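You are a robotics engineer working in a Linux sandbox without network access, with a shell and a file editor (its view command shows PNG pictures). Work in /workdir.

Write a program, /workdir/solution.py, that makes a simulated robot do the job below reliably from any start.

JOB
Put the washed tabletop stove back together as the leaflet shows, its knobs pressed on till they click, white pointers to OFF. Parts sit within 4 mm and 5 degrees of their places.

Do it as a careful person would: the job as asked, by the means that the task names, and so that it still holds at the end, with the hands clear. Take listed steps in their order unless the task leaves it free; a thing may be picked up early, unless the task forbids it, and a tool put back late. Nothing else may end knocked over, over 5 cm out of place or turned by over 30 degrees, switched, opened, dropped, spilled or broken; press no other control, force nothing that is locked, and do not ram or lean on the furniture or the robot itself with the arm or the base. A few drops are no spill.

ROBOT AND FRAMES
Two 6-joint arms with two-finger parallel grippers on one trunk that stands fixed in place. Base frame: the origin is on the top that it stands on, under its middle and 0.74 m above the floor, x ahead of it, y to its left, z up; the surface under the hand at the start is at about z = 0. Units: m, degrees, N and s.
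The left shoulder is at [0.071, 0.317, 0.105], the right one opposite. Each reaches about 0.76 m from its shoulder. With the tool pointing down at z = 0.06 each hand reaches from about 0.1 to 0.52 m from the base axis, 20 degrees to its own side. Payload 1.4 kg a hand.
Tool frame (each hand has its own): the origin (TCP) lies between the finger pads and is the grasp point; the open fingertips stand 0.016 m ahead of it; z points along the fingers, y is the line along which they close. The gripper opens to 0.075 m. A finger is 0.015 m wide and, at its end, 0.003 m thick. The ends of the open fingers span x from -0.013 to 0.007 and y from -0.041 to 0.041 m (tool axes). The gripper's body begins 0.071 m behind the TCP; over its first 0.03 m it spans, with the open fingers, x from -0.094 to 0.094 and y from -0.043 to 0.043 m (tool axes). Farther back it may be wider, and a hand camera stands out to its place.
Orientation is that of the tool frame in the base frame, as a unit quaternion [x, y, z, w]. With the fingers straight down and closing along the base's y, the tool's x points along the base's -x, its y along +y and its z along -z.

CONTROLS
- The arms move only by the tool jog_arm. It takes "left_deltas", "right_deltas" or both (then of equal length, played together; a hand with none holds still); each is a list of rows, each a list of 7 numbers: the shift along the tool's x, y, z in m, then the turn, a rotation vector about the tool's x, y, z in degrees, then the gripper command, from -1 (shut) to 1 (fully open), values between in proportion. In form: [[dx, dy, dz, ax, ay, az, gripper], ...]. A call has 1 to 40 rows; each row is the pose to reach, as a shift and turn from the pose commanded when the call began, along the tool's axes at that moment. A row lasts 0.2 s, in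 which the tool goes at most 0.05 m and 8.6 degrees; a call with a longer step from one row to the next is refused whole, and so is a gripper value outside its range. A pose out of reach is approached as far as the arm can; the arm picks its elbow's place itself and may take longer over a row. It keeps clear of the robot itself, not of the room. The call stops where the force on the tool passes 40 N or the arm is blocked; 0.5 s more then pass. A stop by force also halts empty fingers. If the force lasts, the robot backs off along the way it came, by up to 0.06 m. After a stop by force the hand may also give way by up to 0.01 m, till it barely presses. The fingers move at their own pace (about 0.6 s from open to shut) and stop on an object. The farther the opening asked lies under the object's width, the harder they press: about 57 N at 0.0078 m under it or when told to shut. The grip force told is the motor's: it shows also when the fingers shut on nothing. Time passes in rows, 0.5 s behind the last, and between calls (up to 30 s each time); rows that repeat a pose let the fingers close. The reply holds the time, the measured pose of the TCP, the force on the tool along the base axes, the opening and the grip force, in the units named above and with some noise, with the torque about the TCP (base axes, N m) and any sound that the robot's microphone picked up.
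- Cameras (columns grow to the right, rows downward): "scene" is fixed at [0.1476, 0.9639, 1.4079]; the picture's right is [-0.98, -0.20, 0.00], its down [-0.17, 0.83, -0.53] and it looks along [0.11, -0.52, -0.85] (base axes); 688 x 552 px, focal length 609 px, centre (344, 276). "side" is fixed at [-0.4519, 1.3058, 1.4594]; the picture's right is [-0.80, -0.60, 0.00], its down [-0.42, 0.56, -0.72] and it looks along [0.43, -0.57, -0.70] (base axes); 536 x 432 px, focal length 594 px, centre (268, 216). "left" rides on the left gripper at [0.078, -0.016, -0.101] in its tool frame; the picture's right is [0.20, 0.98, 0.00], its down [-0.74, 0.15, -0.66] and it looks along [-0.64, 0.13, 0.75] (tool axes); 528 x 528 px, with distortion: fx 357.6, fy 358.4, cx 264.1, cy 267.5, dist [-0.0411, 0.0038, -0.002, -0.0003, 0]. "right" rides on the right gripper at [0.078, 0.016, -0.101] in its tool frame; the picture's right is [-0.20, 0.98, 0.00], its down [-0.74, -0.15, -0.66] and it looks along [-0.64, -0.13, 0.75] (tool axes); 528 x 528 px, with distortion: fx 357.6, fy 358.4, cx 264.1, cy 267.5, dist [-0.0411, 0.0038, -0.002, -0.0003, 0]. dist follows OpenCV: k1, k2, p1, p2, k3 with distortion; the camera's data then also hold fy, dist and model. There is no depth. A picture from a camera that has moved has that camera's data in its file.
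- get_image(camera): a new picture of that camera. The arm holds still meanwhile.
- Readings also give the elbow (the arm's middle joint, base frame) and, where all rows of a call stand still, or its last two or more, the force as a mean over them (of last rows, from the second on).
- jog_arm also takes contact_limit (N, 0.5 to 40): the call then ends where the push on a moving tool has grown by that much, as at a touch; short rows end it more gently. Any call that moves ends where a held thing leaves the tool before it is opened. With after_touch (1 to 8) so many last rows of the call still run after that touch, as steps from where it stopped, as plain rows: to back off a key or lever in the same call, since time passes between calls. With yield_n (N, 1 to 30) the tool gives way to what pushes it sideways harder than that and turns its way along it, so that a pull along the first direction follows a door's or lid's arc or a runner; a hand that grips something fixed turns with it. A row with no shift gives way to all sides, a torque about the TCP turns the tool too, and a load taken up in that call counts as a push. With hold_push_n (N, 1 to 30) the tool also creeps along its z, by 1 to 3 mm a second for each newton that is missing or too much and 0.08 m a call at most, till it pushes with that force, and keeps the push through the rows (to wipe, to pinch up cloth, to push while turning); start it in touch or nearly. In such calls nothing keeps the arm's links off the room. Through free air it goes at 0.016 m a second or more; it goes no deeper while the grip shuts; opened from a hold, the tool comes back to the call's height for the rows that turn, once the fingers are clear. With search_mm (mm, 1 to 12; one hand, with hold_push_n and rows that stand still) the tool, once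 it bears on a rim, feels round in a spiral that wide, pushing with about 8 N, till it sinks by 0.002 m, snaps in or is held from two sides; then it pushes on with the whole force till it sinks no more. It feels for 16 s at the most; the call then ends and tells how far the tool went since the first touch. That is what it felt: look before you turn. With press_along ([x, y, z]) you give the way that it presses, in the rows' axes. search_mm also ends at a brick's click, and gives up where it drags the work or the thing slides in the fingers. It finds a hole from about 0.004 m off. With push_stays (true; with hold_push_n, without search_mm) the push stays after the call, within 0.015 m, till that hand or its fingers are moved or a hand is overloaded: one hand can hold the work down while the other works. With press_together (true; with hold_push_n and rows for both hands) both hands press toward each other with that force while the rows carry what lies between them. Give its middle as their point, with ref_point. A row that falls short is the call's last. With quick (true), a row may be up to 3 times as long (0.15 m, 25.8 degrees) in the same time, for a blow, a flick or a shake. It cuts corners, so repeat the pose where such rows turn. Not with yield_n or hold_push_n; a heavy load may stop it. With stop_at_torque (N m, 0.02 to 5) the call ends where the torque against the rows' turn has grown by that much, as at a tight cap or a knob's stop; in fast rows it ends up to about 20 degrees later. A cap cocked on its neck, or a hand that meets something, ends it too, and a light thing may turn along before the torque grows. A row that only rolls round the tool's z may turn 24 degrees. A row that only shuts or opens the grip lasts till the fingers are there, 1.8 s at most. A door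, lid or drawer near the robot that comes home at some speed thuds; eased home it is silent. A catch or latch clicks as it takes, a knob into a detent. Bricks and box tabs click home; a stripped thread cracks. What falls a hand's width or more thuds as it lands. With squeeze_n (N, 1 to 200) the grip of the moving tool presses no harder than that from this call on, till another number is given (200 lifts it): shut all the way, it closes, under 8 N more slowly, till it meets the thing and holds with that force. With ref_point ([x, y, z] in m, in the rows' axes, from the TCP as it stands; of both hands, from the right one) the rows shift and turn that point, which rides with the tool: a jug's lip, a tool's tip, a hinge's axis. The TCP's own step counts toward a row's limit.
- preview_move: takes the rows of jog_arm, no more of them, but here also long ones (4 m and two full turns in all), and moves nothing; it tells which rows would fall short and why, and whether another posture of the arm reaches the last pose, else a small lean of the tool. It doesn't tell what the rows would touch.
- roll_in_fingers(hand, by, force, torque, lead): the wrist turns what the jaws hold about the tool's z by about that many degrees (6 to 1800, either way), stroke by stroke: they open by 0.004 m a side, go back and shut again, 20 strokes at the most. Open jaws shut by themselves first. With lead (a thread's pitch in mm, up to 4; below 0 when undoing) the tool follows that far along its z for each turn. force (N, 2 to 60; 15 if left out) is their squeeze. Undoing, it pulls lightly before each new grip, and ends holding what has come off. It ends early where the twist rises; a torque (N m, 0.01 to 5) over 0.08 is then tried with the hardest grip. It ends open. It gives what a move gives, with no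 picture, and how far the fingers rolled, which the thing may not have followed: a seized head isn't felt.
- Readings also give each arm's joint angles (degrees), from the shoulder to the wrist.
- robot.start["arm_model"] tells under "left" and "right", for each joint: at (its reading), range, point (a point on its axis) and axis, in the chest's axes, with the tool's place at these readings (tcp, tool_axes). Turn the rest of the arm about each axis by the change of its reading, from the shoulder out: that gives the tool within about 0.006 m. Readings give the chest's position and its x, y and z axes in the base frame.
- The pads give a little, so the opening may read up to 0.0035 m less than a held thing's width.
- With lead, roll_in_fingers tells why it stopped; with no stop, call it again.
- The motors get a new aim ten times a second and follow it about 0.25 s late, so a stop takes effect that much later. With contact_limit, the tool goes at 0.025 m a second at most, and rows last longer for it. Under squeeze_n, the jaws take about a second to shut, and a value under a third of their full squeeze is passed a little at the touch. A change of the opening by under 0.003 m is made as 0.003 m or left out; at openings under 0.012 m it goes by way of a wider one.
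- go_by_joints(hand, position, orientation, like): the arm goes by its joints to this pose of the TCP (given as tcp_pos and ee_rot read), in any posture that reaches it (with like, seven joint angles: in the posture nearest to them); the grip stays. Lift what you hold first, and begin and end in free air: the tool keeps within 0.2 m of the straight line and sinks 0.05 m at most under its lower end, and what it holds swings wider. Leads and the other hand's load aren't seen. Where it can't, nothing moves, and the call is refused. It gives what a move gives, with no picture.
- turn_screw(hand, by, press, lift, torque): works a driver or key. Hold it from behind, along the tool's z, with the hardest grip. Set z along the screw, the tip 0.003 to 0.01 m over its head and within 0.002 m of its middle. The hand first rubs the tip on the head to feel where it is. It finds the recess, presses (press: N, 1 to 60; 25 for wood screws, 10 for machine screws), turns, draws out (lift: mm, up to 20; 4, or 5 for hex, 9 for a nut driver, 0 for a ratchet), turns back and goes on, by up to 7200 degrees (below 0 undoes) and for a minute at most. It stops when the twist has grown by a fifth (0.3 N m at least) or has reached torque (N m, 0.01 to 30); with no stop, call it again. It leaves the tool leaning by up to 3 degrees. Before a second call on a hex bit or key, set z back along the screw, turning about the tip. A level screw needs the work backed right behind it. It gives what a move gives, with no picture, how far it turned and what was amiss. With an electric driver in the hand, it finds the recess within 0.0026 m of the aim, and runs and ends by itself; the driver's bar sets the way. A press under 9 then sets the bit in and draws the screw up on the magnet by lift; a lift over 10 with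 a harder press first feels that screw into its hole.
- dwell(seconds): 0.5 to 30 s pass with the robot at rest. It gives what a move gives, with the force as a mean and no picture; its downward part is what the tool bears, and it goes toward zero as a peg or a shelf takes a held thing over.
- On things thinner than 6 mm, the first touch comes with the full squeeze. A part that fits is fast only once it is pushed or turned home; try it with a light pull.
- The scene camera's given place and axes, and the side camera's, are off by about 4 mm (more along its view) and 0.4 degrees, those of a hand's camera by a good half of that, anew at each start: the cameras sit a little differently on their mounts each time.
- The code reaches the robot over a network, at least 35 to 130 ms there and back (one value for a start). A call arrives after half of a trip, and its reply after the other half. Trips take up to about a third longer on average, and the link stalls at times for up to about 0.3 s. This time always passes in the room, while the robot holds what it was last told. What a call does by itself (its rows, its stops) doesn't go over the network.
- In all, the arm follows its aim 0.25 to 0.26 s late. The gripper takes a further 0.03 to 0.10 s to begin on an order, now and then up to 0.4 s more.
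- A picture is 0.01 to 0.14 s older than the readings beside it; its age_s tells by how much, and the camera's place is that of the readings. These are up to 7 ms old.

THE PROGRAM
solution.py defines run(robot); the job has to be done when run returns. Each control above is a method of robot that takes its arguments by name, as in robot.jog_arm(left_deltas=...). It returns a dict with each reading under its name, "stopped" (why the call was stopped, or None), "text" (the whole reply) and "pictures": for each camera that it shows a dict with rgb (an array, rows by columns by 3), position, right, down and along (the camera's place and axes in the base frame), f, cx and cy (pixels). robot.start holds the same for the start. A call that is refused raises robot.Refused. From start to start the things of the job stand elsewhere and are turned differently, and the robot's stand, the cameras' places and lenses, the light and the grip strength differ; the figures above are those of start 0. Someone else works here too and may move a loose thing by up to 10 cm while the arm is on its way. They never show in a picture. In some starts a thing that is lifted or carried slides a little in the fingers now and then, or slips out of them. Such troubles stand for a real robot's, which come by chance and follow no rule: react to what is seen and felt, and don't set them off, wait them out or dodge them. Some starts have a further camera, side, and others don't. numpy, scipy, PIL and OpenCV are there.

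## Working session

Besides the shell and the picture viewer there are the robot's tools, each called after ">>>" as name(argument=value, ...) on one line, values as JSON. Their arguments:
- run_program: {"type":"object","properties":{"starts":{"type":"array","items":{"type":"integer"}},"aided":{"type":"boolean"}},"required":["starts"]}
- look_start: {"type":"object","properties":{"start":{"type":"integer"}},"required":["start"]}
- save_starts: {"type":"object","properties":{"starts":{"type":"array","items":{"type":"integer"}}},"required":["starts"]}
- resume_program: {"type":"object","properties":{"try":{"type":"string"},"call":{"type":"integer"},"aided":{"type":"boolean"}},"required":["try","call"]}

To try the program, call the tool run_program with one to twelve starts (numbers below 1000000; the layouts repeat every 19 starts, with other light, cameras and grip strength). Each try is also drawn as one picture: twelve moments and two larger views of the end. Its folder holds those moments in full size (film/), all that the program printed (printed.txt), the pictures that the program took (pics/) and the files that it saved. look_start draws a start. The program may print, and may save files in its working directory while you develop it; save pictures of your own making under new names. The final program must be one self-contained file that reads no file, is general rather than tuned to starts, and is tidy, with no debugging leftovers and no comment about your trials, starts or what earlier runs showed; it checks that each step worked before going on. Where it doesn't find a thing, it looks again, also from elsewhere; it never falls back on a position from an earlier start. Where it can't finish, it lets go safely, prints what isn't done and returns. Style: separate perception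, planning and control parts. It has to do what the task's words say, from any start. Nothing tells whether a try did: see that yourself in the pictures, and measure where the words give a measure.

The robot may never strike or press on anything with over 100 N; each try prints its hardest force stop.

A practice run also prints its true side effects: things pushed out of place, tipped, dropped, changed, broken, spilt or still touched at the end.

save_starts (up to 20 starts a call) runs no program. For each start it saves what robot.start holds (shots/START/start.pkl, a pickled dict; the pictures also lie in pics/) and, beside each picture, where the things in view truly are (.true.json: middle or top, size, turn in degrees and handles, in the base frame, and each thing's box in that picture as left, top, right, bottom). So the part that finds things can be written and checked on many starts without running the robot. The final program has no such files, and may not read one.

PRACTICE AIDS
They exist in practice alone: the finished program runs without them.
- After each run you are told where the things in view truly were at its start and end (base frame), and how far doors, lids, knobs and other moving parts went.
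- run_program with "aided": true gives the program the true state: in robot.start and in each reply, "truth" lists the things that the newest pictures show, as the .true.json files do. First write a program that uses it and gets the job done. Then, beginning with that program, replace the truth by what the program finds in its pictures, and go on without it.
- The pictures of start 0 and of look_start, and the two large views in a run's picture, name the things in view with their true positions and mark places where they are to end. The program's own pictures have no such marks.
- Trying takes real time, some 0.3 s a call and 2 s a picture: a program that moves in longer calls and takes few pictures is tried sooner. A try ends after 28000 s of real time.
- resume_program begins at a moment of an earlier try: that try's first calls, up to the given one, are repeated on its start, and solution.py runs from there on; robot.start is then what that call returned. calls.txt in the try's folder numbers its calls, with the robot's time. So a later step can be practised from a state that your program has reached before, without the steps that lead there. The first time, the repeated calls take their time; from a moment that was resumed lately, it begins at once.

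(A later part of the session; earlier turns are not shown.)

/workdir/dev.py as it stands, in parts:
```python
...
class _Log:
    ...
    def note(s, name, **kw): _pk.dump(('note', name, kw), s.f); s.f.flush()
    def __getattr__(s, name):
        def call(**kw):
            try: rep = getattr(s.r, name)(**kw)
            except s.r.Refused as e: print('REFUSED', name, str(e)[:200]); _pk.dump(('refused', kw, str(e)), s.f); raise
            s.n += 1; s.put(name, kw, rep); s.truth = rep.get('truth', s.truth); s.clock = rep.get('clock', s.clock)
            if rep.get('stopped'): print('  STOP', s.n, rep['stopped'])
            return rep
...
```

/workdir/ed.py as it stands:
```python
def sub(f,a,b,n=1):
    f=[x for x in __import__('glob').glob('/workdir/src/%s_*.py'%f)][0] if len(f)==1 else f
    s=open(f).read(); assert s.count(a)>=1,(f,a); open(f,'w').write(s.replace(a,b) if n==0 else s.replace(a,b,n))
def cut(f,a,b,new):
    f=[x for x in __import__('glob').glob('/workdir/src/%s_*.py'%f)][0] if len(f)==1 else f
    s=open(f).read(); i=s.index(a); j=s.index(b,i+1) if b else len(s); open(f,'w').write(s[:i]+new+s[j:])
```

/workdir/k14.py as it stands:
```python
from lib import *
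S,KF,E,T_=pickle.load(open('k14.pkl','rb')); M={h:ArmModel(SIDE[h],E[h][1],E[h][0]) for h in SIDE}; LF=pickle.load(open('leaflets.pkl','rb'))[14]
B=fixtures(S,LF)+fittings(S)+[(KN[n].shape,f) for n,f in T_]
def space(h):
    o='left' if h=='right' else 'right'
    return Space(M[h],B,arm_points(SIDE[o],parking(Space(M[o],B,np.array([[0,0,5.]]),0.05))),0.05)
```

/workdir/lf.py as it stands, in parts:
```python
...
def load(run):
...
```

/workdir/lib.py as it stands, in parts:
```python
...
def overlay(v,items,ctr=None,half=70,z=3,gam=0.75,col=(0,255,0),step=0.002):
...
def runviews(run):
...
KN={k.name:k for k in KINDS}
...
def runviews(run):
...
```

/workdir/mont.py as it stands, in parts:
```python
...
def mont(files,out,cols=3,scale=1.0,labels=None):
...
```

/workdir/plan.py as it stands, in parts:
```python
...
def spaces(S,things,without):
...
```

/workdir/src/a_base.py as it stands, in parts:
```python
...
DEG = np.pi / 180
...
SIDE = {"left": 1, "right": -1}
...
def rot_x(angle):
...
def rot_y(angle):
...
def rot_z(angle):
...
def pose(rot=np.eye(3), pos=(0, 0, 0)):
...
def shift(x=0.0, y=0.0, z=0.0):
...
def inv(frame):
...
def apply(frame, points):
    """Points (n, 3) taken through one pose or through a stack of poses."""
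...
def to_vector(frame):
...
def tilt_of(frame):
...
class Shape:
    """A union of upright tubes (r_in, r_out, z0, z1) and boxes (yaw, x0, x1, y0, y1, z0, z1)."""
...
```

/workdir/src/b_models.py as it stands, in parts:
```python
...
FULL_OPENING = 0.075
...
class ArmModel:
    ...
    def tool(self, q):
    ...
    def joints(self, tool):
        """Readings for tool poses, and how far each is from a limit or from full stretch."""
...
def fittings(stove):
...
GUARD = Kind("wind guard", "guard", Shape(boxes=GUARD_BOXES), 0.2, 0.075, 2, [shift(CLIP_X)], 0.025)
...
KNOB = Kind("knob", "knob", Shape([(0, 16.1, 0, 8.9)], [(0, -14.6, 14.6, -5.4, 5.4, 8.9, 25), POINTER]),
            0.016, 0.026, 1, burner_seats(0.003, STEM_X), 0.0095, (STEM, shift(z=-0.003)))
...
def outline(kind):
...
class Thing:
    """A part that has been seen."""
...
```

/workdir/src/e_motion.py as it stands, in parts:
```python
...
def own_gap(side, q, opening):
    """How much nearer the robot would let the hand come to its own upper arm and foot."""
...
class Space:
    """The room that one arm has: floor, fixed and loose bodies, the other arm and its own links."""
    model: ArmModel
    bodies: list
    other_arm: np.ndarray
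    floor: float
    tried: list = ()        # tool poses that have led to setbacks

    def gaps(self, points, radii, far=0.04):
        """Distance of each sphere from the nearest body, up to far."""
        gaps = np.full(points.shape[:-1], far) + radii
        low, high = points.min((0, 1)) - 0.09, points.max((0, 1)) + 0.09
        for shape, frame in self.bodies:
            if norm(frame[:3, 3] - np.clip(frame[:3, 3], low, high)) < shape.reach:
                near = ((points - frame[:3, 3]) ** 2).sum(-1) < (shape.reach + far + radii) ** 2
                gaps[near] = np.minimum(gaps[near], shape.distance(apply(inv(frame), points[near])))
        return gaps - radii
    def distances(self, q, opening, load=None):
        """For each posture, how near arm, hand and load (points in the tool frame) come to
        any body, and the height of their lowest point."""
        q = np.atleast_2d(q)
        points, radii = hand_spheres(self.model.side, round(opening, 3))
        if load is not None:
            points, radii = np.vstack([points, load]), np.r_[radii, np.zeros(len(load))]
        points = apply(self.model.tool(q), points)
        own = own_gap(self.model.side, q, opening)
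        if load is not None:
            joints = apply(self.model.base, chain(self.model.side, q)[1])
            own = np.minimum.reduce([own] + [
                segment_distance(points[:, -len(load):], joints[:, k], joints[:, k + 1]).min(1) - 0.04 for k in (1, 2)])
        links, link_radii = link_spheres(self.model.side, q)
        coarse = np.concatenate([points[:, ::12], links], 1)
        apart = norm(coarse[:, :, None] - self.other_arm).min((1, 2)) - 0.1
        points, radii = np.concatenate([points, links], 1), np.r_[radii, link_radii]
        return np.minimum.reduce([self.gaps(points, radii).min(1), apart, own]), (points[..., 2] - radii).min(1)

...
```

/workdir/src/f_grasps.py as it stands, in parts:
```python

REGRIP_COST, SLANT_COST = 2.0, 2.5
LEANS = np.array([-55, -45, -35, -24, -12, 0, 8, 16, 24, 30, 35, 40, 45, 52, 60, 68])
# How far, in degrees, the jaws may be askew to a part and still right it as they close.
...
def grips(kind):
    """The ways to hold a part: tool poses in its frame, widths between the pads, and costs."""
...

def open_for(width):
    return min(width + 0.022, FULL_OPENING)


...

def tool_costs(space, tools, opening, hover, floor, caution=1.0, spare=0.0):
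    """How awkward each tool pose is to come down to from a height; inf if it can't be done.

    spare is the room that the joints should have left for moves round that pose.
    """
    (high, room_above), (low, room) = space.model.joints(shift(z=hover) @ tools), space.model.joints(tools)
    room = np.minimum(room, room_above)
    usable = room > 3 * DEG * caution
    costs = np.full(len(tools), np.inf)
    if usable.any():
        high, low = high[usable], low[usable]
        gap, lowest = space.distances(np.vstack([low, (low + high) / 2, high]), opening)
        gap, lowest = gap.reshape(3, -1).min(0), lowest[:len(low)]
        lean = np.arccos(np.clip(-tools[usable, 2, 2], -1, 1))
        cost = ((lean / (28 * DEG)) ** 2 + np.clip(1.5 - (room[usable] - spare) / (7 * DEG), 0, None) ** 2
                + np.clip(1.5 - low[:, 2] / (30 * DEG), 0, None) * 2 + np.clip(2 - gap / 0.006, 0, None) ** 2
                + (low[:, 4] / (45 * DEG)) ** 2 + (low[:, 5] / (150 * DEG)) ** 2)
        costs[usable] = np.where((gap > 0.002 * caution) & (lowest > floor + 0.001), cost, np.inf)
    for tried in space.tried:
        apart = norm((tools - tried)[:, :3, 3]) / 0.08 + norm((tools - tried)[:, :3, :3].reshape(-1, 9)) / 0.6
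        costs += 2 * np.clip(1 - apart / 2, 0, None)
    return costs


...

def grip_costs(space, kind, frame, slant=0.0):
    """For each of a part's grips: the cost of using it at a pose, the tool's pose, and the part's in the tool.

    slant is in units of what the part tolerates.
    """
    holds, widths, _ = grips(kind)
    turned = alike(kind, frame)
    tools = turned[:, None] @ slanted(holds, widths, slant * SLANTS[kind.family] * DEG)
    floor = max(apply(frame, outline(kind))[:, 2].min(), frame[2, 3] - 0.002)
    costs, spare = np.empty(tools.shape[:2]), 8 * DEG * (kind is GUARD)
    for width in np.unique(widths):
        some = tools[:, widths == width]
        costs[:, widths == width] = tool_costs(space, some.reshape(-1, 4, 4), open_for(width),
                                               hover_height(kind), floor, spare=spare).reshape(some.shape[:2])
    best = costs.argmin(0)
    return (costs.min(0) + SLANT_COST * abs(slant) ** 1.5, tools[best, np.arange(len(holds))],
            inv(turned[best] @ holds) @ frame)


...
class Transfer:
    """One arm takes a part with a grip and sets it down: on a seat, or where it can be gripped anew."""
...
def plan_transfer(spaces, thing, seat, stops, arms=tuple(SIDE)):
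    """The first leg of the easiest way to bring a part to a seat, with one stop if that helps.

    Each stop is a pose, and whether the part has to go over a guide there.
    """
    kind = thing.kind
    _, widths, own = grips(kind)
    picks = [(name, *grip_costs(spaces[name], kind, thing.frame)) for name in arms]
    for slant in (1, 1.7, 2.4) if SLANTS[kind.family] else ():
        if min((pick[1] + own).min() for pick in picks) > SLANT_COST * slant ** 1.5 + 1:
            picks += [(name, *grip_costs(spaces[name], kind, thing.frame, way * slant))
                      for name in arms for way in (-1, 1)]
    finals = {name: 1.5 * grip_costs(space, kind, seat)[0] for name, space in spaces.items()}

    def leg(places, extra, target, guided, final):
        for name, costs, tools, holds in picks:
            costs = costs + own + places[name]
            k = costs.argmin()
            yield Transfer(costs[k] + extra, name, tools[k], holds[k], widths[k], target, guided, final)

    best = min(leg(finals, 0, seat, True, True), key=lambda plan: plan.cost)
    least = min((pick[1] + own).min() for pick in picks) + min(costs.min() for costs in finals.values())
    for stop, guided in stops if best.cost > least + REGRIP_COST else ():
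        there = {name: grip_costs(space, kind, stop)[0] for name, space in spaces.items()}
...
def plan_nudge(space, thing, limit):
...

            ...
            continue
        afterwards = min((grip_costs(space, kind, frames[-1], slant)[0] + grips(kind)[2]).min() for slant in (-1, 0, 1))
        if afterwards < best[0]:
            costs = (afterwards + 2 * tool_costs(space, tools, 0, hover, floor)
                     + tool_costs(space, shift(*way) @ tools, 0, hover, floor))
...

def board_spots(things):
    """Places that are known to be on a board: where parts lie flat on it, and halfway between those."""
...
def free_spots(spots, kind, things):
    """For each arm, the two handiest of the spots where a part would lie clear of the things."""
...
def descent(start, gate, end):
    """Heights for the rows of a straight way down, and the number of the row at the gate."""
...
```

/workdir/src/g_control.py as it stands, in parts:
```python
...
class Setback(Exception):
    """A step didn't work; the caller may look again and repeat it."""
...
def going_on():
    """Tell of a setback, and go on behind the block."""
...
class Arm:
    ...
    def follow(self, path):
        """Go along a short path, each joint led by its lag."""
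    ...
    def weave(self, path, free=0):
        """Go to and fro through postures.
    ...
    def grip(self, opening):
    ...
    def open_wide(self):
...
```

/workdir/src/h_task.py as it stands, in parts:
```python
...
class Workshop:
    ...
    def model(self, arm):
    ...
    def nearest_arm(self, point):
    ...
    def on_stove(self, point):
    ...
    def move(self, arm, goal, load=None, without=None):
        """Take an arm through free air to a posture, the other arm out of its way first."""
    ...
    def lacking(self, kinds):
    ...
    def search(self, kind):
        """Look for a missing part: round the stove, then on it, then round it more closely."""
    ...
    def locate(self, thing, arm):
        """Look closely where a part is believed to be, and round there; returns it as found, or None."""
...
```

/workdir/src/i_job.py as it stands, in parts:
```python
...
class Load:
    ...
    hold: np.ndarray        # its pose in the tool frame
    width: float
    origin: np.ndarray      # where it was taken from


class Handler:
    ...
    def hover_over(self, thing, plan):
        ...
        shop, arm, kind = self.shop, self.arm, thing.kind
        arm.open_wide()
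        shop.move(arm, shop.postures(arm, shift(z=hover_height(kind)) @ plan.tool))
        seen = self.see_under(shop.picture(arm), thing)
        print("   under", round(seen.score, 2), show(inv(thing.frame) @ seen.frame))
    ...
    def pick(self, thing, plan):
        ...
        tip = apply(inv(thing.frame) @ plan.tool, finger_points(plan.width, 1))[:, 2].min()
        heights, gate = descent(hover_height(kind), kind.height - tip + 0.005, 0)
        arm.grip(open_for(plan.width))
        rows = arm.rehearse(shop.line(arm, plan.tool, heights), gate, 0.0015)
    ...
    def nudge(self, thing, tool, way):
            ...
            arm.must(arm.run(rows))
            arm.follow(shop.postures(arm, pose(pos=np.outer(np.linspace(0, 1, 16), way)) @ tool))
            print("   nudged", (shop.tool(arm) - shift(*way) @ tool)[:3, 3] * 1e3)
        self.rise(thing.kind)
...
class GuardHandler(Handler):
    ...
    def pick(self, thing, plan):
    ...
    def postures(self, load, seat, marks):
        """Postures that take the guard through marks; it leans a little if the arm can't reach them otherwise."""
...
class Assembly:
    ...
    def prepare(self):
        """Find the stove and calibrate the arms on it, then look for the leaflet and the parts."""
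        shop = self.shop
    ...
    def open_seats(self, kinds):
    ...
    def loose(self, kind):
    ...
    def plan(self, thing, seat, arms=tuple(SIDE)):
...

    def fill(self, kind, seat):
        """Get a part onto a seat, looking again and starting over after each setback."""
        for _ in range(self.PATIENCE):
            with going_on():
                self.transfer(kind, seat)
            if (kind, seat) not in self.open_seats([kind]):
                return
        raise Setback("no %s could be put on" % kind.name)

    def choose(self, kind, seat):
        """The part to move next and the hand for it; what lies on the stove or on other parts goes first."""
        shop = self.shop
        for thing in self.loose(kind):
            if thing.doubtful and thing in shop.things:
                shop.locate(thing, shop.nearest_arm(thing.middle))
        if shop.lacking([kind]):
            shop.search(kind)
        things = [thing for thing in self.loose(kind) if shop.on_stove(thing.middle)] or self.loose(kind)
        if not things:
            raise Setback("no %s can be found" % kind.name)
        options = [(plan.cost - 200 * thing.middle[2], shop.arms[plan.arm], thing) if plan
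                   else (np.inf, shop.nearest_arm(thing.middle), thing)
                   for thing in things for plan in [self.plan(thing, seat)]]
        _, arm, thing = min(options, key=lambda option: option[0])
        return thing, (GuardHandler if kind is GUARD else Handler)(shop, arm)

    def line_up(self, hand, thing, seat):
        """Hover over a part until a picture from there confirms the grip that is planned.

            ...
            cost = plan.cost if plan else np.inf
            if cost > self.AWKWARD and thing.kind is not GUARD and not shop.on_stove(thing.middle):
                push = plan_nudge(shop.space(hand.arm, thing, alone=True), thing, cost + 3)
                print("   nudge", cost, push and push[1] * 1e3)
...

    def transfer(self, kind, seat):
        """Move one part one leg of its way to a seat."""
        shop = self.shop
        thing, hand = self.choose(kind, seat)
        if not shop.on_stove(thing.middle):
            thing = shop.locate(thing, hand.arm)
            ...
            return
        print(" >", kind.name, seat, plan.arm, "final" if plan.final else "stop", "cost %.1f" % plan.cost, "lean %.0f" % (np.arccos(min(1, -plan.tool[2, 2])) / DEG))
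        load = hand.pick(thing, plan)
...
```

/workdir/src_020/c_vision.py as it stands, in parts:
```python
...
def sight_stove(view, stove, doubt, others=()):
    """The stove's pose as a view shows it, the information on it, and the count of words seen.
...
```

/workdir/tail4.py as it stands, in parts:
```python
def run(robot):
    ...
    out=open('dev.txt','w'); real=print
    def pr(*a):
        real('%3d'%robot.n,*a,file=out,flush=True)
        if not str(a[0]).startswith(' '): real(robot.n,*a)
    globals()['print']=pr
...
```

```bash
cd /workdir; cat > e1.py <<'E'
from ed import *
sub('f','REGRIP_COST, SLANT_COST = 2.0, 2.5','REGRIP_COST, SLANT_COST, SNUG_COST = 2.0, 2.5, 3.0')
cut('f','def open_for(width):','def tool_costs','''def open_for(width, snug=False):
    return min(width + (0.012 if snug else 0.022), FULL_OPENING)


def hover_height(kind, snug=False):
    """How far a part is lifted before it goes sideways; a support has to clear the whole burner."""
    return {"support": 0.06, "guard": 0.044}.get(kind.family, 0.04) - 0.01 * snug


''')
sub('f','def grip_costs(space, kind, frame, slant=0.0):','def grip_costs(space, kind, frame, slant=0.0, snug=False):')
sub('f','''    slant is in units of what the part tolerates.
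''','''    slant is in units of what the part tolerates. A snug hand comes from lower, and less open.
''')
sub('f','''some.reshape(-1, 4, 4), open_for(width),
                                               hover_height(kind), floor, spare=spare).reshape(some.shape[:2])''','''some.reshape(-1, 4, 4), open_for(width, snug),
                                               hover_height(kind, snug), floor, spare=spare).reshape(some.shape[:2])''')
sub('f','''    return (costs.min(0) + SLANT_COST * abs(slant) ** 1.5, tools[best, np.arange(len(holds))],
            inv(turned[best] @ holds) @ frame)
''','''    return costs.min(0), tools[best, np.arange(len(holds))], inv(turned[best] @ holds) @ frame


def pick_options(space, kind, frame):
    """Sets of grips on a part, as costs, tool poses, holds and snugness; the riskier ones only if they may pay."""
    options, least = [], np.inf
    for slant, snug in ((0, False), (1, False), (0, True), (0.5, True), (1, True), (1.7, False), (2.4, False)):
        extra = SLANT_COST * slant ** 1.5 + SNUG_COST * snug
        if not options or (least > extra + 1 and kind is not GUARD):
            for way in {-slant, slant}:
                costs, tools, holds = grip_costs(space, kind, frame, way, snug)
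                options.append((costs + grips(kind)[2] + extra, tools, holds, snug))
                least = min(least, options[-1][0].min())
    return options
''')
sub('f','''    width: float
    target: np.ndarray
''','''    width: float
    snug: bool
    target: np.ndarray
''')
cut('f','    picks = [(name, *grip_costs','    for stop, guided in stops','''    picks = [(name, *option) for name in arms for option in pick_options(spaces[name], kind, thing.frame)]
    finals = {name: 1.5 * grip_costs(space, kind, seat)[0] for name, space in spaces.items()}

    def leg(places, extra, target, guided, final):
        for name, costs, tools, holds, snug in picks:
            costs = costs + places[name]
            k = costs.argmin()
            yield Transfer(costs[k] + extra, name, tools[k], holds[k], widths[k], snug, target, guided, final)

    best = min(leg(finals, 0, seat, True, True), key=lambda plan: plan.cost)
    least = min(pick[1].min() for pick in picks) + min(costs.min() for costs in finals.values())
''')
sub('f','''        afterwards = min((grip_costs(space, kind, frames[-1], slant)[0] + grips(kind)[2]).min() for slant in (-1, 0, 1))
''','''        afterwards = min((grip_costs(space, kind, frames[-1], slant)[0] + grips(kind)[2]).min()
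                         + SLANT_COST * abs(slant) for slant in (-1, 0, 1))
''')
sub('i','''        arm.open_wide()
        shop.move(arm, shop.postures(arm, shift(z=hover_height(kind)) @ plan.tool))
''','''        hover = shop.postures(arm, shift(z=hover_height(kind, plan.snug)) @ plan.tool)
        if own_gap(arm.side, hover[None], FULL_OPENING) > 0.002:
            arm.open_wide()
        else:
            arm.grip(open_for(plan.width, plan.snug))
        shop.move(arm, hover)
''')
sub('i','''descent(hover_height(kind), kind.height - tip + 0.005, 0)
        arm.grip(open_for(plan.width))''','''descent(hover_height(kind, plan.snug), kind.height - tip + 0.005, 0)
        arm.grip(open_for(plan.width, plan.snug))''')
sub('i','''            if cost > self.AWKWARD and thing.kind is not GUARD and not shop.on_stove(thing.middle):
''','''            may_topple = thing.kind is GUARD or (thing.kind is KNOB and tilt_of(thing.frame) > 10 * DEG)
            if cost > self.AWKWARD and not may_topple and not shop.on_stove(thing.middle):
''')
sub('i','''"lean %.0f" % (np.arccos(min(1, -plan.tool[2, 2])) / DEG))''','''"lean %.0f" % (np.arccos(min(1, -plan.tool[2, 2])) / DEG), "snug" * plan.snug)''')
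sub('i','''            arm.follow(shop.postures(arm, pose(pos=np.outer(np.linspace(0, 1, 16), way)) @ tool))
''','''            arm.weave(shop.postures(arm, pose(pos=np.outer(np.linspace(0, 1, 8), way)) @ tool), 8)
''')
E
python3 e1.py; cat > t.py <<'E'
from k14 import *
th=Thing(KNOB,KF); others=[Thing(KN[n],f) for n,f in T_]
stops=[(S@pose(rot_z(a*DEG),(-0.066,y,0)),False) for y in(-.073,.073) for a in range(0,360,45)]+[(x,False) for x in free_spots(board_spots(others),KNOB,others+[th])]
rng=np.random.default_rng(1); sp={h:space(h) for h in SIDE}
for k in range(10):
    th.frame=shift(*rng.normal(0,0.003,2),0)@KF@pose(rot_x(rng.normal(0,0.04))@rot_y(rng.normal(0,0.04))) if k else KF
    t=time.time(); p=plan_transfer(sp,th,S@KNOB.seats[0],stops)
    print((th.frame-KF)[:2,3]*1e3,p and (round(p.cost,1),p.arm,p.width,p.snug,p.final,p.target[:3,3],(M['left'].joints(p.tool)[0]/DEG).round(),(inv(th.frame)@p.tool)[:3,1]),round(time.time()-t,1))
E
export OMP_NUM_THREADS=1; time python3 t.py
```

```text
[0. 0.] None 1.6
[1.04 2.46] None 1.4
[2.72 1.34] None 1.4
[1.09 0.88] None 1.5
[-2.21 -0.49] None 1.4
[ 0.12 -0.88] None 1.4
[ 0.02 -0.83] None 1.5
[-8.13 -5.67] None 1.4
[0.64 0.65] None 1.5
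[-1.13  6.13] None 6.7
real	0m20.181s
user	0m19.807s
sys	0m0.336s
```

```bash
cd /workdir; cat > t.py <<'E'
from k14 import *
sp=space('left'); holds,widths,own=grips(KNOB); print(own.reshape(-1,len(LEANS))[[0,2,3,4]])
for c,T,H,snug in pick_options(sp,KNOB,KF): print(snug,c.min())
for sl in (-0.5,-1):
  c,T,H=grip_costs(sp,KNOB,KF,sl,True); print(c.reshape(-1,len(LEANS))[2])
  q,room=M['left'].joints(T[32:35]); q2,room2=M['left'].joints(shift(z=0.03)@T[32:35]); print(room/DEG,room2/DEG,sp.distances(q,0.041),sp.distances(q2,0.041))
print(max(apply(KF, outline(KNOB))[:, 2].min(), KF[2, 3] - 0.002))
E
export OMP_NUM_THREADS=1; time python3 t.py
```

```text
[[0.  0.  0.  0.  0.  0.  0.  0.  0.  0.  0.  0.  0.  0.  0.  0. ]
 [1.5 1.5 1.5 1.5 1.5 1.5 1.5 1.5 1.5 1.5 1.5 1.5 1.5 1.5 1.5 1.5]
 [1.5 1.5 1.5 1.5 1.5 1.5 1.5 1.5 1.5 1.5 1.5 1.5 1.5 1.5 1.5 1.5]
 [2.  2.  2.  2.  2.  2.  2.  2.  2.  2.  2.  2.  2.  2.  2.  2. ]]
False inf
False inf
False inf
True inf
True inf
True inf
True inf
True inf
False inf
False inf
False inf
False inf
[inf inf inf inf inf inf inf inf inf inf inf inf inf inf inf inf]
[16.73 18.69 17.17] [ 8.72 10.57 11.64] (array([-0.  ,  0.  , -0.01]), array([0.02, 0.02, 0.02])) (array([ 0.  , -0.  , -0.01]), array([0.05, 0.05, 0.05]))
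[inf inf inf inf inf inf inf inf inf inf inf inf inf inf inf inf]
[14.43 16.02 16.66] [6.5  7.97 8.66] (array([-0.01, -0.  , -0.01]), array([0.02, 0.02, 0.02])) (array([-0.  , -0.  , -0.01]), array([0.05, 0.05, 0.05]))
0.008405996886168868
real	0m1.493s
user	0m1.420s
sys	0m0.067s
```

```bash
cd /workdir; cat probe.py | head -50; echo ------; cat o5.py | head -40; echo -----; cat o6.py | head -40
```

```text
def run(robot):
    import pickle
    out = []; dice = np.random.default_rng(1)
    for name, count in (("left", 700), ("right", 150)):
      arm = Arm(robot, name); arm.rezero(); side = arm.side
      q0 = np.array([30 * side, -5, 110, 75, 0, 0]) * DEG
      arm.travel(np.linspace(arm.q, q0, 20))
      base = arm_base(side) * [1, 1, 0]
      for opening in (0.033, 0.075, 0.01):
        arm.grip(opening); done = 0
        while done < count * (0.6 if opening == 0.033 else 0.2):
            az = dice.uniform(-90, 110) * side; z = dice.choice([dice.uniform(0.005, 0.06), dice.uniform(0.005, 0.2)])
            d = np.array([np.cos(az * DEG), np.sin(az * DEG), 0])
            side_way = np.cross(UP, d)
            rot = Rotation.from_rotvec(side_way * dice.uniform(-10, 45) * DEG + d * dice.normal(0, 15) * DEG).as_matrix() @ tool_rotation(az * DEG, 0) @ rot_z(dice.uniform(-110, 110) * DEG)
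            poses = np.array([pose(rot, base + r * d + z * UP) for r in np.linspace(0.19, 0.045, 34)])
            q = inverse(side, poses); good = np.minimum.accumulate(np.nan_to_num(np.minimum(q - JOINT_LOW, JOINT_HIGH - q).min(1), nan=-1)) > DEG
            if good.sum() < 20 or abs(np.diff(q[good], axis=0)).max() > 0.3:
                continue
            poses = np.vstack([forward(side, np.linspace(q0, q[0], 7)[1:-1]), poses[good]])
            steps = to_vector(inv(arm.aim) @ poses) * ([1] * 3 + [1 / DEG] * 3)
            rows = np.c_[steps, np.full(len(steps), 2 * opening / FULL_OPENING - 1)]
            try:
                text = robot.preview_move(**{name + "_deltas": rows.tolist()})["text"]
            except robot.Refused as e:
                text = "REFUSED " + str(e)
            out.append((name, opening, poses, text)); done += 1
    pickle.dump(out, open("probe.pkl", "wb"))
    print(len(out))
------
from lib import *
import re, collections
P=pickle.load(open('runs/022_start0/probe.pkl','rb')); B=[]; c=collections.Counter()
for name,op,poses,text in P:
    m=re.search(r'\(row (\d+): ([^;]*); short by ([\d.]+) m and ([\d.]+)',text)
    c[m[2] if m else text[:40]]+=1
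    if m and 'body' in m[2] and int(m[1])>6:
        k=int(m[1])-1; T=poses[k].copy(); T[:3,3]+=unit((poses[k][:3,3]-arm_base(SIDE[name]))*[1,1,0])*float(m[3]); B.append((name,op,inverse(SIDE[name],T)))
for op,az,z,lean,tw,T in pickle.load(open('o4.pkl','rb')): B.append(('left',op,inverse(1,T)))
print(c,len(B)); pickle.dump(B,open('o5.pkl','wb'))
# nearest hand sphere to column / upper arm at the boundary
out=[]
for name,op,q in B:
    side=SIDE[name]; pts,rad=hand_spheres(side,op); tool,j,ax=chain(side,q); W=apply(tool,pts); b=arm_base(side)
    own=segment_distance(W[None],j[None,1],j[None,2])[0]-rad
    col=segment_distance(W[None],(b*[1,1,0])[None],b[None])[0]-rad
    out.append((own.min(),own.argmin(),col.min(),col.argmin(),*(W[col.argmin()]-b*[1,1,0]),tool[2,3],side,op))
out=np.array(out)
cl=np.where(out[:,3]>=192,2,np.where(out[:,3]>=180,1,0))
scatter([(out[:,0]*1e3,out[:,2]*1e3,cl,'own/col blue finger green housing red camera'),(np.hypot(out[:,4],out[:,5])*1e3,out[:,6]*1e3,cl,'r/z'),(out[:,4]*1e3,out[:,5]*1e3*out[:,8],cl,'x/y')])
-----
from lib import *
from scipy.optimize import least_squares
B=pickle.load(open('o5.pkl','rb')); rows=pickle.load(open('o2.pkl','rb'))
B+=[(r[2],round(r[4],3),r[3]) for r in rows if 'body' in r[5]][::1]
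W=[];OWN=[]
for name,op,q in B:
    side=SIDE[name]; pts,rad=hand_spheres(side,op); tool,j,ax=chain(side,q); w=apply(tool,pts); b=arm_base(side)
    OWN.append(segment_distance(w[None],j[None,1],j[None,2])[0]-rad); W.append(w-b*[1,1,0])
W=np.array(W);OWN=np.array(OWN); cam=np.arange(200)>=192
def parts(p):
    r2,rc,bx,by,bz,m=p
    own=(OWN-np.where(cam,rc,r2)).min(1)
    d=abs(W-[0,0,-1])-[bx,by,bz+1]; box=(norm(np.maximum(d,0))+np.minimum(d.max(-1),0)-rad).min(1)-m
    return own,box
for p0 in ([0.043,0.035,0.02,0.08,0.02,0.02],[0.043,0.035,0.03,0.1,0.06,0.01]):
  r=least_squares(lambda p:np.minimum(*parts(p)),p0,loss='soft_l1',f_scale=0.003); own,box=parts(r.x); e=np.minimum(own,box)*1e3
  print((r.x*1e3).round(1),np.percentile(e,[1,5,25,50,75,95,99]).round(1),(box<own).mean(),e[-32:].round())
scatter([(np.clip(own*1e3,-20,60),np.clip(box*1e3,-20,60),(OWN-np.where(cam,r.x[1],r.x[0])).argmin(1)>=192,'own/box')])
```

```bash
cd /workdir; cat > t.py <<'E'
from lib import *
B=pickle.load(open('o5.pkl','rb'))
g=np.array([own_gap(SIDE[n],q[None],op)[0] for n,op,q in B])*1e3; print(np.percentile(g,[1,5,25,50,75,95,99]))
near=np.array([abs(q[1:]/DEG-[-5,139,70,5,38]).max()<25 for n,op,q in B])
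for (n,op,q),x in zip([b for b,k in zip(B,near) if k],g[near]): print(n,op,(q/DEG).round(),round(x,1))
E
export OMP_NUM_THREADS=1; time python3 t.py | head -50
```

```text
[-16.5  -11.43  -6.17  -3.09  -0.68   3.42   6.78]
left 0.033 [-12. -22. 146.  65.  -3.  47.] -4.2
left 0.033 [-67.  -7. 133.  61.  13.  13.] 0.0
left 0.033 [-10.   6. 139.  73.   1.  41.] 0.5
left 0.033 [-72.  10. 128.  81.  -0.  63.] 2.5
left 0.033 [-91.  -8. 133.  67.  -4.  28.] 2.0
left 0.033 [-32.   1. 141.  64.  25.  58.] -7.4
left 0.033 [ 75.  -0. 139.  64. -10.  58.] -3.1
left 0.033 [-64.  17. 127.  79.   4.  54.] 2.7
left 0.033 [ 29.   8. 140.  65.   7.  35.] 5.2
left 0.033 [ 45.   5. 134.  63.  13.  21.] -1.7
left 0.033 [-74.  -7. 138.  67.  -0.  55.] -2.6
left 0.033 [-36.  17. 133.  75.  -1.  15.] -13.0
left 0.033 [ 33.  -0. 132.  79.  -0.  47.] 3.3
left 0.033 [-39.  -5. 143.  71.   3.  63.] -4.4
left 0.033 [-20.  -4. 137.  67.  -4.  25.] 4.1
left 0.033 [  5.  16. 138.  75.  -1.  58.] -12.4
left 0.033 [ 42. -27. 141.  73.  14.  62.] -3.9
left 0.033 [-12. -15. 142.  58. -20.  24.] 11.6
left 0.033 [-10. -27. 142.  60.   4.  33.] 4.4
left 0.033 [  3.  -6. 138.  75.   7.  49.] -2.9
left 0.033 [ -6.  -2. 143.  70.   5.  61.] -4.0
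left 0.033 [ 67. -11. 135.  68.   1.  24.] -0.5
left 0.033 [ 89.  -4. 132.  70.   3.  52.] -2.1
left 0.033 [-36.  -7. 152.  60. -14.  40.] -8.1
left 0.033 [ 97.  -9. 139.  55.   5.  26.] 3.6
left 0.033 [110.   2. 137.  54.  26.  22.] -2.1
left 0.033 [-55.  -1. 138.  64.   7.  33.] -0.4
left 0.033 [ 25. -14. 139.  71.  12.  40.] 6.7
left 0.033 [ -7. -12. 134.  84.  -5.  44.] -1.6
left 0.033 [-76.  12. 135.  64.  -7.  29.] -6.6
left 0.033 [-39.  -3. 136.  57.  10.  21.] -0.9
left 0.033 [102.  10. 133.  65.   5.  13.] -11.6
left 0.033 [ 48.  11. 131.  78.  10.  18.] -12.1
left 0.033 [  7.  -6. 144.  66.   5.  51.] -3.2
left 0.033 [ 35.   3. 136.  71.   4.  30.] 2.1
left 0.033 [ -8.  -3. 133.  66.   7.  18.] -5.3
left 0.033 [ 66.   4. 134.  62.  18.  25.] 0.2
left 0.033 [-81.   1. 128.  75.   9.  62.] -0.5
left 0.033 [-85.   4. 131.  75.  -5.  51.] -1.2
left 0.033 [ 42.   5. 136.  80.  16.  38.] -3.8
left 0.033 [-68. -18. 136.  60.  23.  32.] 2.6
left 0.033 [-41.   2. 134.  64.  -5.  15.] -3.7
left 0.033 [ 23. -12. 135.  60.   3.  20.] 0.4
left 0.033 [ 81. -27. 142.  62.   1.  56.] 2.1
left 0.033 [-70. -22. 140.  65.   0.  33.] 1.4
left 0.033 [-69. -29. 151.  54.  -8.  38.] -2.7
left 0.033 [-80. -17. 139.  67.  -2.  52.] 0.6
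left 0.033 [-23.  -5. 146.  63.  -0.  42.] -4.4
left 0.033 [ 80.  -5. 137.  62.  14.  32.] 3.7Exception ignored on flushing sys.stdout:
BrokenPipeError: [Errno 32] Broken pipe

real	0m0.483s
user	0m0.463s
sys	0m0.022s
```

```bash
cd /workdir; cat > e1.py <<'E'
from ed import *
sub('e','''    tried: list = ()        # tool poses that have led to setbacks
''','''    tried: list = ()        # tool poses that have led to setbacks
    leeway: float = 0.0     # how much nearer to itself the robot is asked to go; it stops by itself if it can't
''')
sub('e','own = own_gap(self.model.side, q, opening)','own = own_gap(self.model.side, q, opening) + self.leeway')
sub('f','''    holds, widths, _ = grips(kind)
    turned''','''    holds, widths, _ = grips(kind)
    space = dataclasses.replace(space, leeway=0.006 * snug)
    turned''')
E
python3 e1.py; cat > t.py <<'E'
from k14 import *
th=Thing(KNOB,KF); others=[Thing(KN[n],f) for n,f in T_]
stops=[(S@pose(rot_z(a*DEG),(-0.066,y,0)),False) for y in(-.073,.073) for a in range(0,360,45)]+[(x,False) for x in free_spots(board_spots(others),KNOB,others+[th])]
rng=np.random.default_rng(1); sp={h:space(h) for h in SIDE}
for k in range(10):
    th.frame=shift(*rng.normal(0,0.003,2),0)@KF@pose(rot_x(rng.normal(0,0.04))@rot_y(rng.normal(0,0.04))) if k else KF
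    t=time.time(); p=plan_transfer(sp,th,S@KNOB.seats[0],stops)
    print((th.frame-KF)[:2,3]*1e3,min(o[0].min() for o in pick_options(sp['left'],KNOB,th.frame)).round(1),p and (round(p.cost,1),p.arm,p.width,p.snug,p.final,p.target[:3,3],(M['left'].joints(p.tool)[0]/DEG).round(),(inv(th.frame)@p.tool)[:3,1]),round(time.time()-t,1))
E
export OMP_NUM_THREADS=1; time python3 t.py
```

```text
[0. 0.] 7.8 (np.float64(11.9), 'left', np.float64(0.0292), True, False, array([0.4 , 0.3 , 0.01]), array([ 31.,  -9., 141.,  69.,   3.,  34.]), array([-0.99, -0.  , -0.16])) 7.7
[1.04 2.46] 7.3 (np.float64(11.4), 'left', np.float64(0.0292), True, False, array([0.4 , 0.3 , 0.01]), array([ 33.,  -9., 141.,  70.,   5.,  38.]), array([-0.99, -0.  , -0.16])) 7.3
[2.72 1.34] 7.2 (np.float64(11.3), 'left', np.float64(0.0292), True, False, array([0.4 , 0.3 , 0.01]), array([ 29.,  -8., 140.,  69.,   3.,  32.]), array([-0.99, -0.  , -0.16])) 7.3
[1.09 0.88] 7.2 (np.float64(11.3), 'left', np.float64(0.0292), True, False, array([0.4 , 0.3 , 0.01]), array([ 30., -10., 141.,  69.,   3.,  32.]), array([-0.99, -0.  , -0.16])) 7.2
[-2.21 -0.49] 8.3 (np.float64(12.4), 'left', np.float64(0.0292), True, False, array([0.4 , 0.3 , 0.01]), array([ 30.,  -9., 141.,  69.,   2.,  32.]), array([-0.99, -0.  , -0.16])) 7.2
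[ 0.12 -0.88] 7.3 (np.float64(11.4), 'left', np.float64(0.0292), True, False, array([0.4 , 0.3 , 0.01]), array([ 30.,  -7., 140.,  70.,   3.,  34.]), array([-0.99, -0.  , -0.16])) 7.2
[ 0.02 -0.83] inf None 2.2
[-8.13 -5.67] inf None 2.0
[0.64 0.65] inf None 2.1
[-1.13  6.13] 7.7 (np.float64(11.8), 'left', np.float64(0.0292), True, False, array([0.4 , 0.3 , 0.01]), array([ 32., -11., 142.,  69.,   2.,  34.]), array([-0.99, -0.  , -0.16])) 7.3
real	0m57.975s
user	0m56.542s
sys	0m1.408s
```

```bash
cd /workdir; cat > e1.py <<'E'
from ed import *
sub('f','LEANS = np.array([-55, -45, -35,','LEANS = np.array([-55, -50, -45, -40, -33,')
cut('i','    def fill(self, kind, seat):','        options = [(plan.cost - 200','''    def fill(self, kind, seat):
        """Get a part onto a seat, looking again and starting over after each setback."""
        for _ in range(self.PATIENCE):
            things = self.candidates(kind)
            with going_on():
                self.transfer(*self.choose(things, seat), seat)
            if (kind, seat) not in self.open_seats([kind]):
                return
        raise Setback("no %s could be put on" % kind.name)

    def candidates(self, kind):
        """The parts of a kind that may be moved next, looked for if need be; what lies on the stove goes first."""
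        shop = self.shop
        for thing in self.loose(kind):
            if thing.doubtful and thing in shop.things:
                with going_on():
                    shop.locate(thing, shop.nearest_arm(thing.middle))
        if shop.lacking([kind]):
            with going_on():
                shop.search(kind)
        if not self.loose(kind):
            raise Setback("no %s can be found" % kind.name)
        return [thing for thing in self.loose(kind) if shop.on_stove(thing.middle)] or self.loose(kind)

    def choose(self, things, seat):
        """The part that is easiest to move, and the hand for it; what lies on other parts goes first."""
        shop = self.shop
''')
sub('i','''        return thing, (GuardHandler if kind is GUARD else Handler)(shop, arm)''','''        return thing, (GuardHandler if thing.kind is GUARD else Handler)(shop, arm)''')
sub('i','''    def transfer(self, kind, seat):
        """Move one part one leg of its way to a seat."""
        shop = self.shop
        thing, hand = self.choose(kind, seat)
''','''    def transfer(self, thing, hand, seat):
        """Move a part one leg of its way to a seat."""
        shop, kind = self.shop, thing.kind
''')
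sub('tail4.py','''    def pr(*a):
''','''    def pr(*a):
        if _tm.process_time()-t0>1100 and 'Setback' in str(a[0]) and not hasattr(robot,'x_'+'') or False: pass
''') if 0 else None
sub('dev.py','''        def call(**kw):
''','''        def call(**kw):
            if _tm.process_time() > 1100: raise RuntimeError('dev cpu cap')
''')
E
python3 e1.py; cut -c1-150 runs/024_start158/dev.txt | head -70; tail -1 -q runs/020*/dev.txt
```

```text
 72  lacking ['drip bowl', 'small flame ring'] 14
 76    under 0.81 [-0.7 -0.1  0.3 -0.1 -0.  -1.2]
 76  > knob 2 left final cost 1.9 lean 16
 80    reach [-0.4  0.9  0.5]
 82    width 0.0111
 84    hold 0.83 [ 1.5  0.8  0.3  0.1 -0.5 -0.5]
 86    hold 0.79 [ 0.1 -0.1  0.1  0.1 -0.   0.3]
 86    seat [-0.8 -0.   0. ] [-1.  -0.1  0.2]
 91    down [ 0.6 -0.1  0.9  0.2 -0.3 -0.2]
 91    down [ 0.6 -0.1  0.9  0.2 -0.3 -0.2]
 92    press None snap
 96    rests 0.84 [ 2.   0.5  0.1  0.  -0.6 -0.2]
101    under 0.85 [ 1.5 -0.1  0.1  0.8  0.7  0.6]
101  > knob 1 left final cost 1.4 lean 12
105    reach [ 0.2  0.4 -0.5]
107    width 0.0111
109    hold 0.79 [ 0.  -0.4 -0.3  0.5  0.3 -0.4]
112    hold 0.82 [-0.1 -0.7 -0.4 -0.5  0.3  0.3]
112    seat [ 2.5 -1.5  0.8] [ 2.4 -1.6  0.8]
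117    down [ 1.3  0.1  9.4 -0.3 -1.   0.4]
118    feel None None
118    down [ 3.2  0.9  9.6 -1.8 -4.9  0. ]
122    hold 0.82 [ 0.1 -0.  -0.5  0.1  0.2  0.1]
122    seat [ 2.8 -1.5  1. ] [ 2.6 -1.5  1. ]
131    down [ 0.5  1.1  8.7  0.1 -0.7  0.1]
132    feel None None
132    down [ 2.1  0.8  9.2 -1.5 -2.3  0.1]
136    hold 0.81 [-0.1 -0.  -0.3  0.1  0.1 -0.1]
136    seat [ 2.7 -1.7  1. ] [ 2.6 -1.8  1. ]
145    down [ 1.   0.2  8.6 -0.7 -1.1  0.1]
146   STOP 146 stopped in row 6 (left hand): it sank and bears again, or is held from two sides; the commanded pose is now the measured one
146    feel stopped in row 6 (left hand): it sank and bears again, or is held from two sides; the commanded pose is now the measured one None
146    down [-0.8 -0.9  1.8  0.4 -5.8  1.2]
147    press None None
148    press None None
152    hold 0.83 [-0.5  0.3 -0.5  0.2  0.6 -0.1]
152    seat [ 2.7 -1.3  0.8] [ 2.6 -1.4  0.8]
161    down [ 0.7  1.2  8.  -0.1 -0.8 -0. ]
162    feel None None
162    down [-3.   0.1  3.8 -1.  -4.5  0.8]
163    press None None
164    press None None
165 Setback: the knob doesn't go home
169    hold 0.84 [-0.1 -0.1 -0.1  0.   0.1  0.1]
185    under 0.85 [ 2.1  1.3 -0.1 -0.3  0.7 -0.4]
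185  > knob 1 left final cost 0.6 lean 8
189    reach [0.7 0.3 0.8]
191    width 0.0111
193    hold 0.84 [-1.4  0.3  0.2 -0.1 -0.4  0.9]
195    hold 0.8 [-0.   0.1  0.2 -0.3 -0.4 -0.1]
195    seat [1.  0.1 0.1] [ 0.8 -0.   0.2]
204    down [ 0.1 -0.5  1.2 -0.5 -0.2 -0.2]
204    down [ 0.1 -0.5  1.2 -0.5 -0.2 -0.2]
205    press None snap
209    rests 0.88 [ 0.1 -0.2  0.3 -0.4  0.  -1.2]
214    under 0.82 [ 1.   0.8 -1.3 -0.6 -0.2 -1.3]
214  > knob 0 left final cost 1.2 lean 8
218    reach [ 0.3 -0.1 -0.6]
220    width 0.0111
222    hold 0.83 [ 0.8  0.2  1.  -0.4  0.2  0.1]
224    hold 0.82 [ 0.6  0.2 -0.3  0.1 -0.1  0.7]
224    seat [ 0.5 -0.1  0.6] [ 0.3 -0.3  0.8]
233    down [ 0.8 -0.3  2.  -0.3 -0.2 -0. ]
233    down [ 0.8 -0.3  2.  -0.3 -0.2 -0. ]
234    press None snap
238    rests 0.87 [ 0.  -0.1  0.3 -0.5 -0.  -1.2]
238    inspect
242    rests 0.85 [ 0.1  0.2  0.1 -0.4 -0.4 -0.8]
245    rests 0.8 [ 0.4 -0.8 -0.9  0.1 -0.  -1.3]
247    rests 0.85 [ 0.8 -0.2 -0.4  0.7 -1.1 -0.5]tail: option used in invalid context -- 1
```

```bash
cd /workdir; cat > t.py <<'E'
from lib import *
L,V=runviews('024_start158'); ims=[]
for v in [v for v in V if v.tag=='calibrate']:
    S=v.note['stove']; im=overlay(v,fittings(S)+[(Shape(boxes=[(0,-100.6,100.6,-226,226,-1,0)]),S)],z=0.6,step=0.004); d=to_vector(inv(v.note['tool']@v.note['mount'])@v.frame)*([1e3]*3+[1/DEG]*3)
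    cv2.putText(im,f'{v.n} {v.arm}',(20,14),0,0.45,(0,255,255),1); ims.append(im); print(v.n,v.arm,d,S[:2,3]*1e3)
mont(ims,'v/a.png',5)
for v in V:
    if v.tag!='calibrate' and v.n>72:
        seen,info,w=sight_stove(v,v.note['stove'],0.0012); 
        if w>=2: print(v.n,v.tag,w,(seen-v.note['stove'])[:3,3]*1e3,to_vector(inv(v.note['tool']@v.note['mount'])@v.frame)*([1e3]*3+[1/DEG]*3),(v.q/DEG).round())
E
export OMP_NUM_THREADS=1; time python3 t.py; for f in runs/020*/dev.txt; do tail -n1 $f; done
```

```text
6 left [ -9.72 -24.73  -6.05  -4.74  -1.1   -5.41] [257.  92.]
8 left [ 1.77  0.7  -0.37 -0.01 -0.45 -0.21] [273.53  97.1 ]
10 left [ 0.87  0.15  0.18  0.05 -0.09 -0.  ] [268.06  92.95]
12 left [ 0.5   0.14 -0.16  0.03  0.04 -0.11] [269.49  91.65]
14 left [ 1.19  0.84 -0.3   0.21 -0.2   0.14] [269.5  91.4]
16 left [ 1.02  0.4   0.02  0.1  -0.05 -0.1 ] [269.84  91.75]
18 left [ 0.45  0.36  0.45 -0.01  0.07  0.15] [269.44  91.86]
20 left [-0.11  0.05  0.57 -0.14  0.04  0.14] [269.28  91.77]
22 left [ 0.35  0.1  -0.04  0.08 -0.07  0.1 ] [269.4   91.65]
25 right [ 0.13  0.67  0.78 -0.03  0.01 -0.03] [270.    91.72]
27 right [-0.02  0.08  0.12 -0.02  0.04 -0.05] [268.98  91.74]
29 right [-0.02  1.74  1.6   0.08  0.05 -0.2 ] [270.04  91.78]
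31 right [ 0.28  1.14  1.05 -0.01 -0.01 -0.12] [270.11  91.66]
33 right [ 0.42  0.8   0.91  0.06  0.02 -0.04] [270.17  91.82]
35 right [ 1.05  0.4   1.15 -0.13 -0.18 -0.07] [270.28  91.87]
37 right [ 0.54  0.74  1.22 -0.2  -0.05 -0.22] [270.34  91.87]
39 right [ 0.62 -0.19 -0.5   0.06  0.04 -0.24] [270.28  91.24]
86 see_hold 4 [-0.4  -0.2  -0.25] [ 1.05  0.03 -0.16 -0.02 -0.19  0.06] [-67.  23.  75.  82. -13. -69.]
96 transfer 2 [ 0.06  0.47 -0.02] [ 0.9   0.19  0.14  0.02 -0.15  0.07] [-68.  24.  83.  71. -13. -70.]
112 see_hold 5 [ 2.51 -1.34  1.1 ] [ 0.93  0.55  0.01  0.05 -0.01  0.03] [-72. -12. 117.  76. -12. 106.]
122 see_hold 5 [ 2.79 -1.3   1.32] [ 1.17  0.27 -0.03  0.03 -0.09 -0.01] [-72. -11. 118.  75. -12. 106.]
136 see_hold 5 [ 2.71 -1.49  1.29] [ 1.39  0.21  0.08  0.02 -0.17 -0.09] [-72. -12. 118.  75. -12. 106.]
152 see_hold 6 [ 2.68 -1.14  1.14] [ 0.86  0.11  0.34 -0.02 -0.07 -0.06] [-72. -12. 117.  76. -13. 105.]
169 see_hold 5 [ 2.18 -0.83  0.22] [ 0.97  0.31  0.34  0.09 -0.06 -0.05] [-68.   7.  98.  80.  -3. 110.]
183 look_at 3 [ 0.01  0.02 -0.09] [-0.62  0.18 -0.46  0.05 -0.19  0.27] [-59.  15.  83.  77.   1.   4.]
185 hover_over 5 [ 1.49  1.15 -0.1 ] [ 0.58  0.25  0.48  0.11 -0.09 -0.03] [-58.  13.  91.  78.  -7. -59.]
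195 see_hold 5 [1.03 0.35 0.13] [ 0.47  0.21  0.1  -0.05 -0.03  0.07] [-52.  -1. 105.  77.  -6. -53.]
209 transfer 4 [0.54 0.04 0.15] [ 0.95  0.12  0.17 -0.03 -0.13 -0.04] [-51.  -2. 111.  69.  -4. -53.]
224 see_hold 3 [0.97 0.2  0.45] [ 0.53  0.2  -0.25 -0.1  -0.02  0.01] [-24. -24. 122.  80.  -3. -25.]
247 look_at 4 [ 0.06  0.01 -0.12] [ 1.09  0.2  -0.02  0.04 -0.28  0.14] [-24. -21. 117.  79.   1.   4.]
777 cpu 213 clock 1938.0
224 cpu 140 clock 607.7
899 cpu 343 clock 2258.6
1163 cpu 2282 clock 4810.3
643 cpu 215 clock 1522.0
668 cpu 132 clock 1539.7
758 cpu 172 clock 1719.2
838 cpu 330 clock 2079.2
634 cpu 185 clock 1498.1
636 cpu 401 clock 1707.0
747 cpu 223 clock 1861.1
740 cpu 206 clock 1701.3
real	0m1.847s
user	0m1.670s
sys	0m0.167s
```

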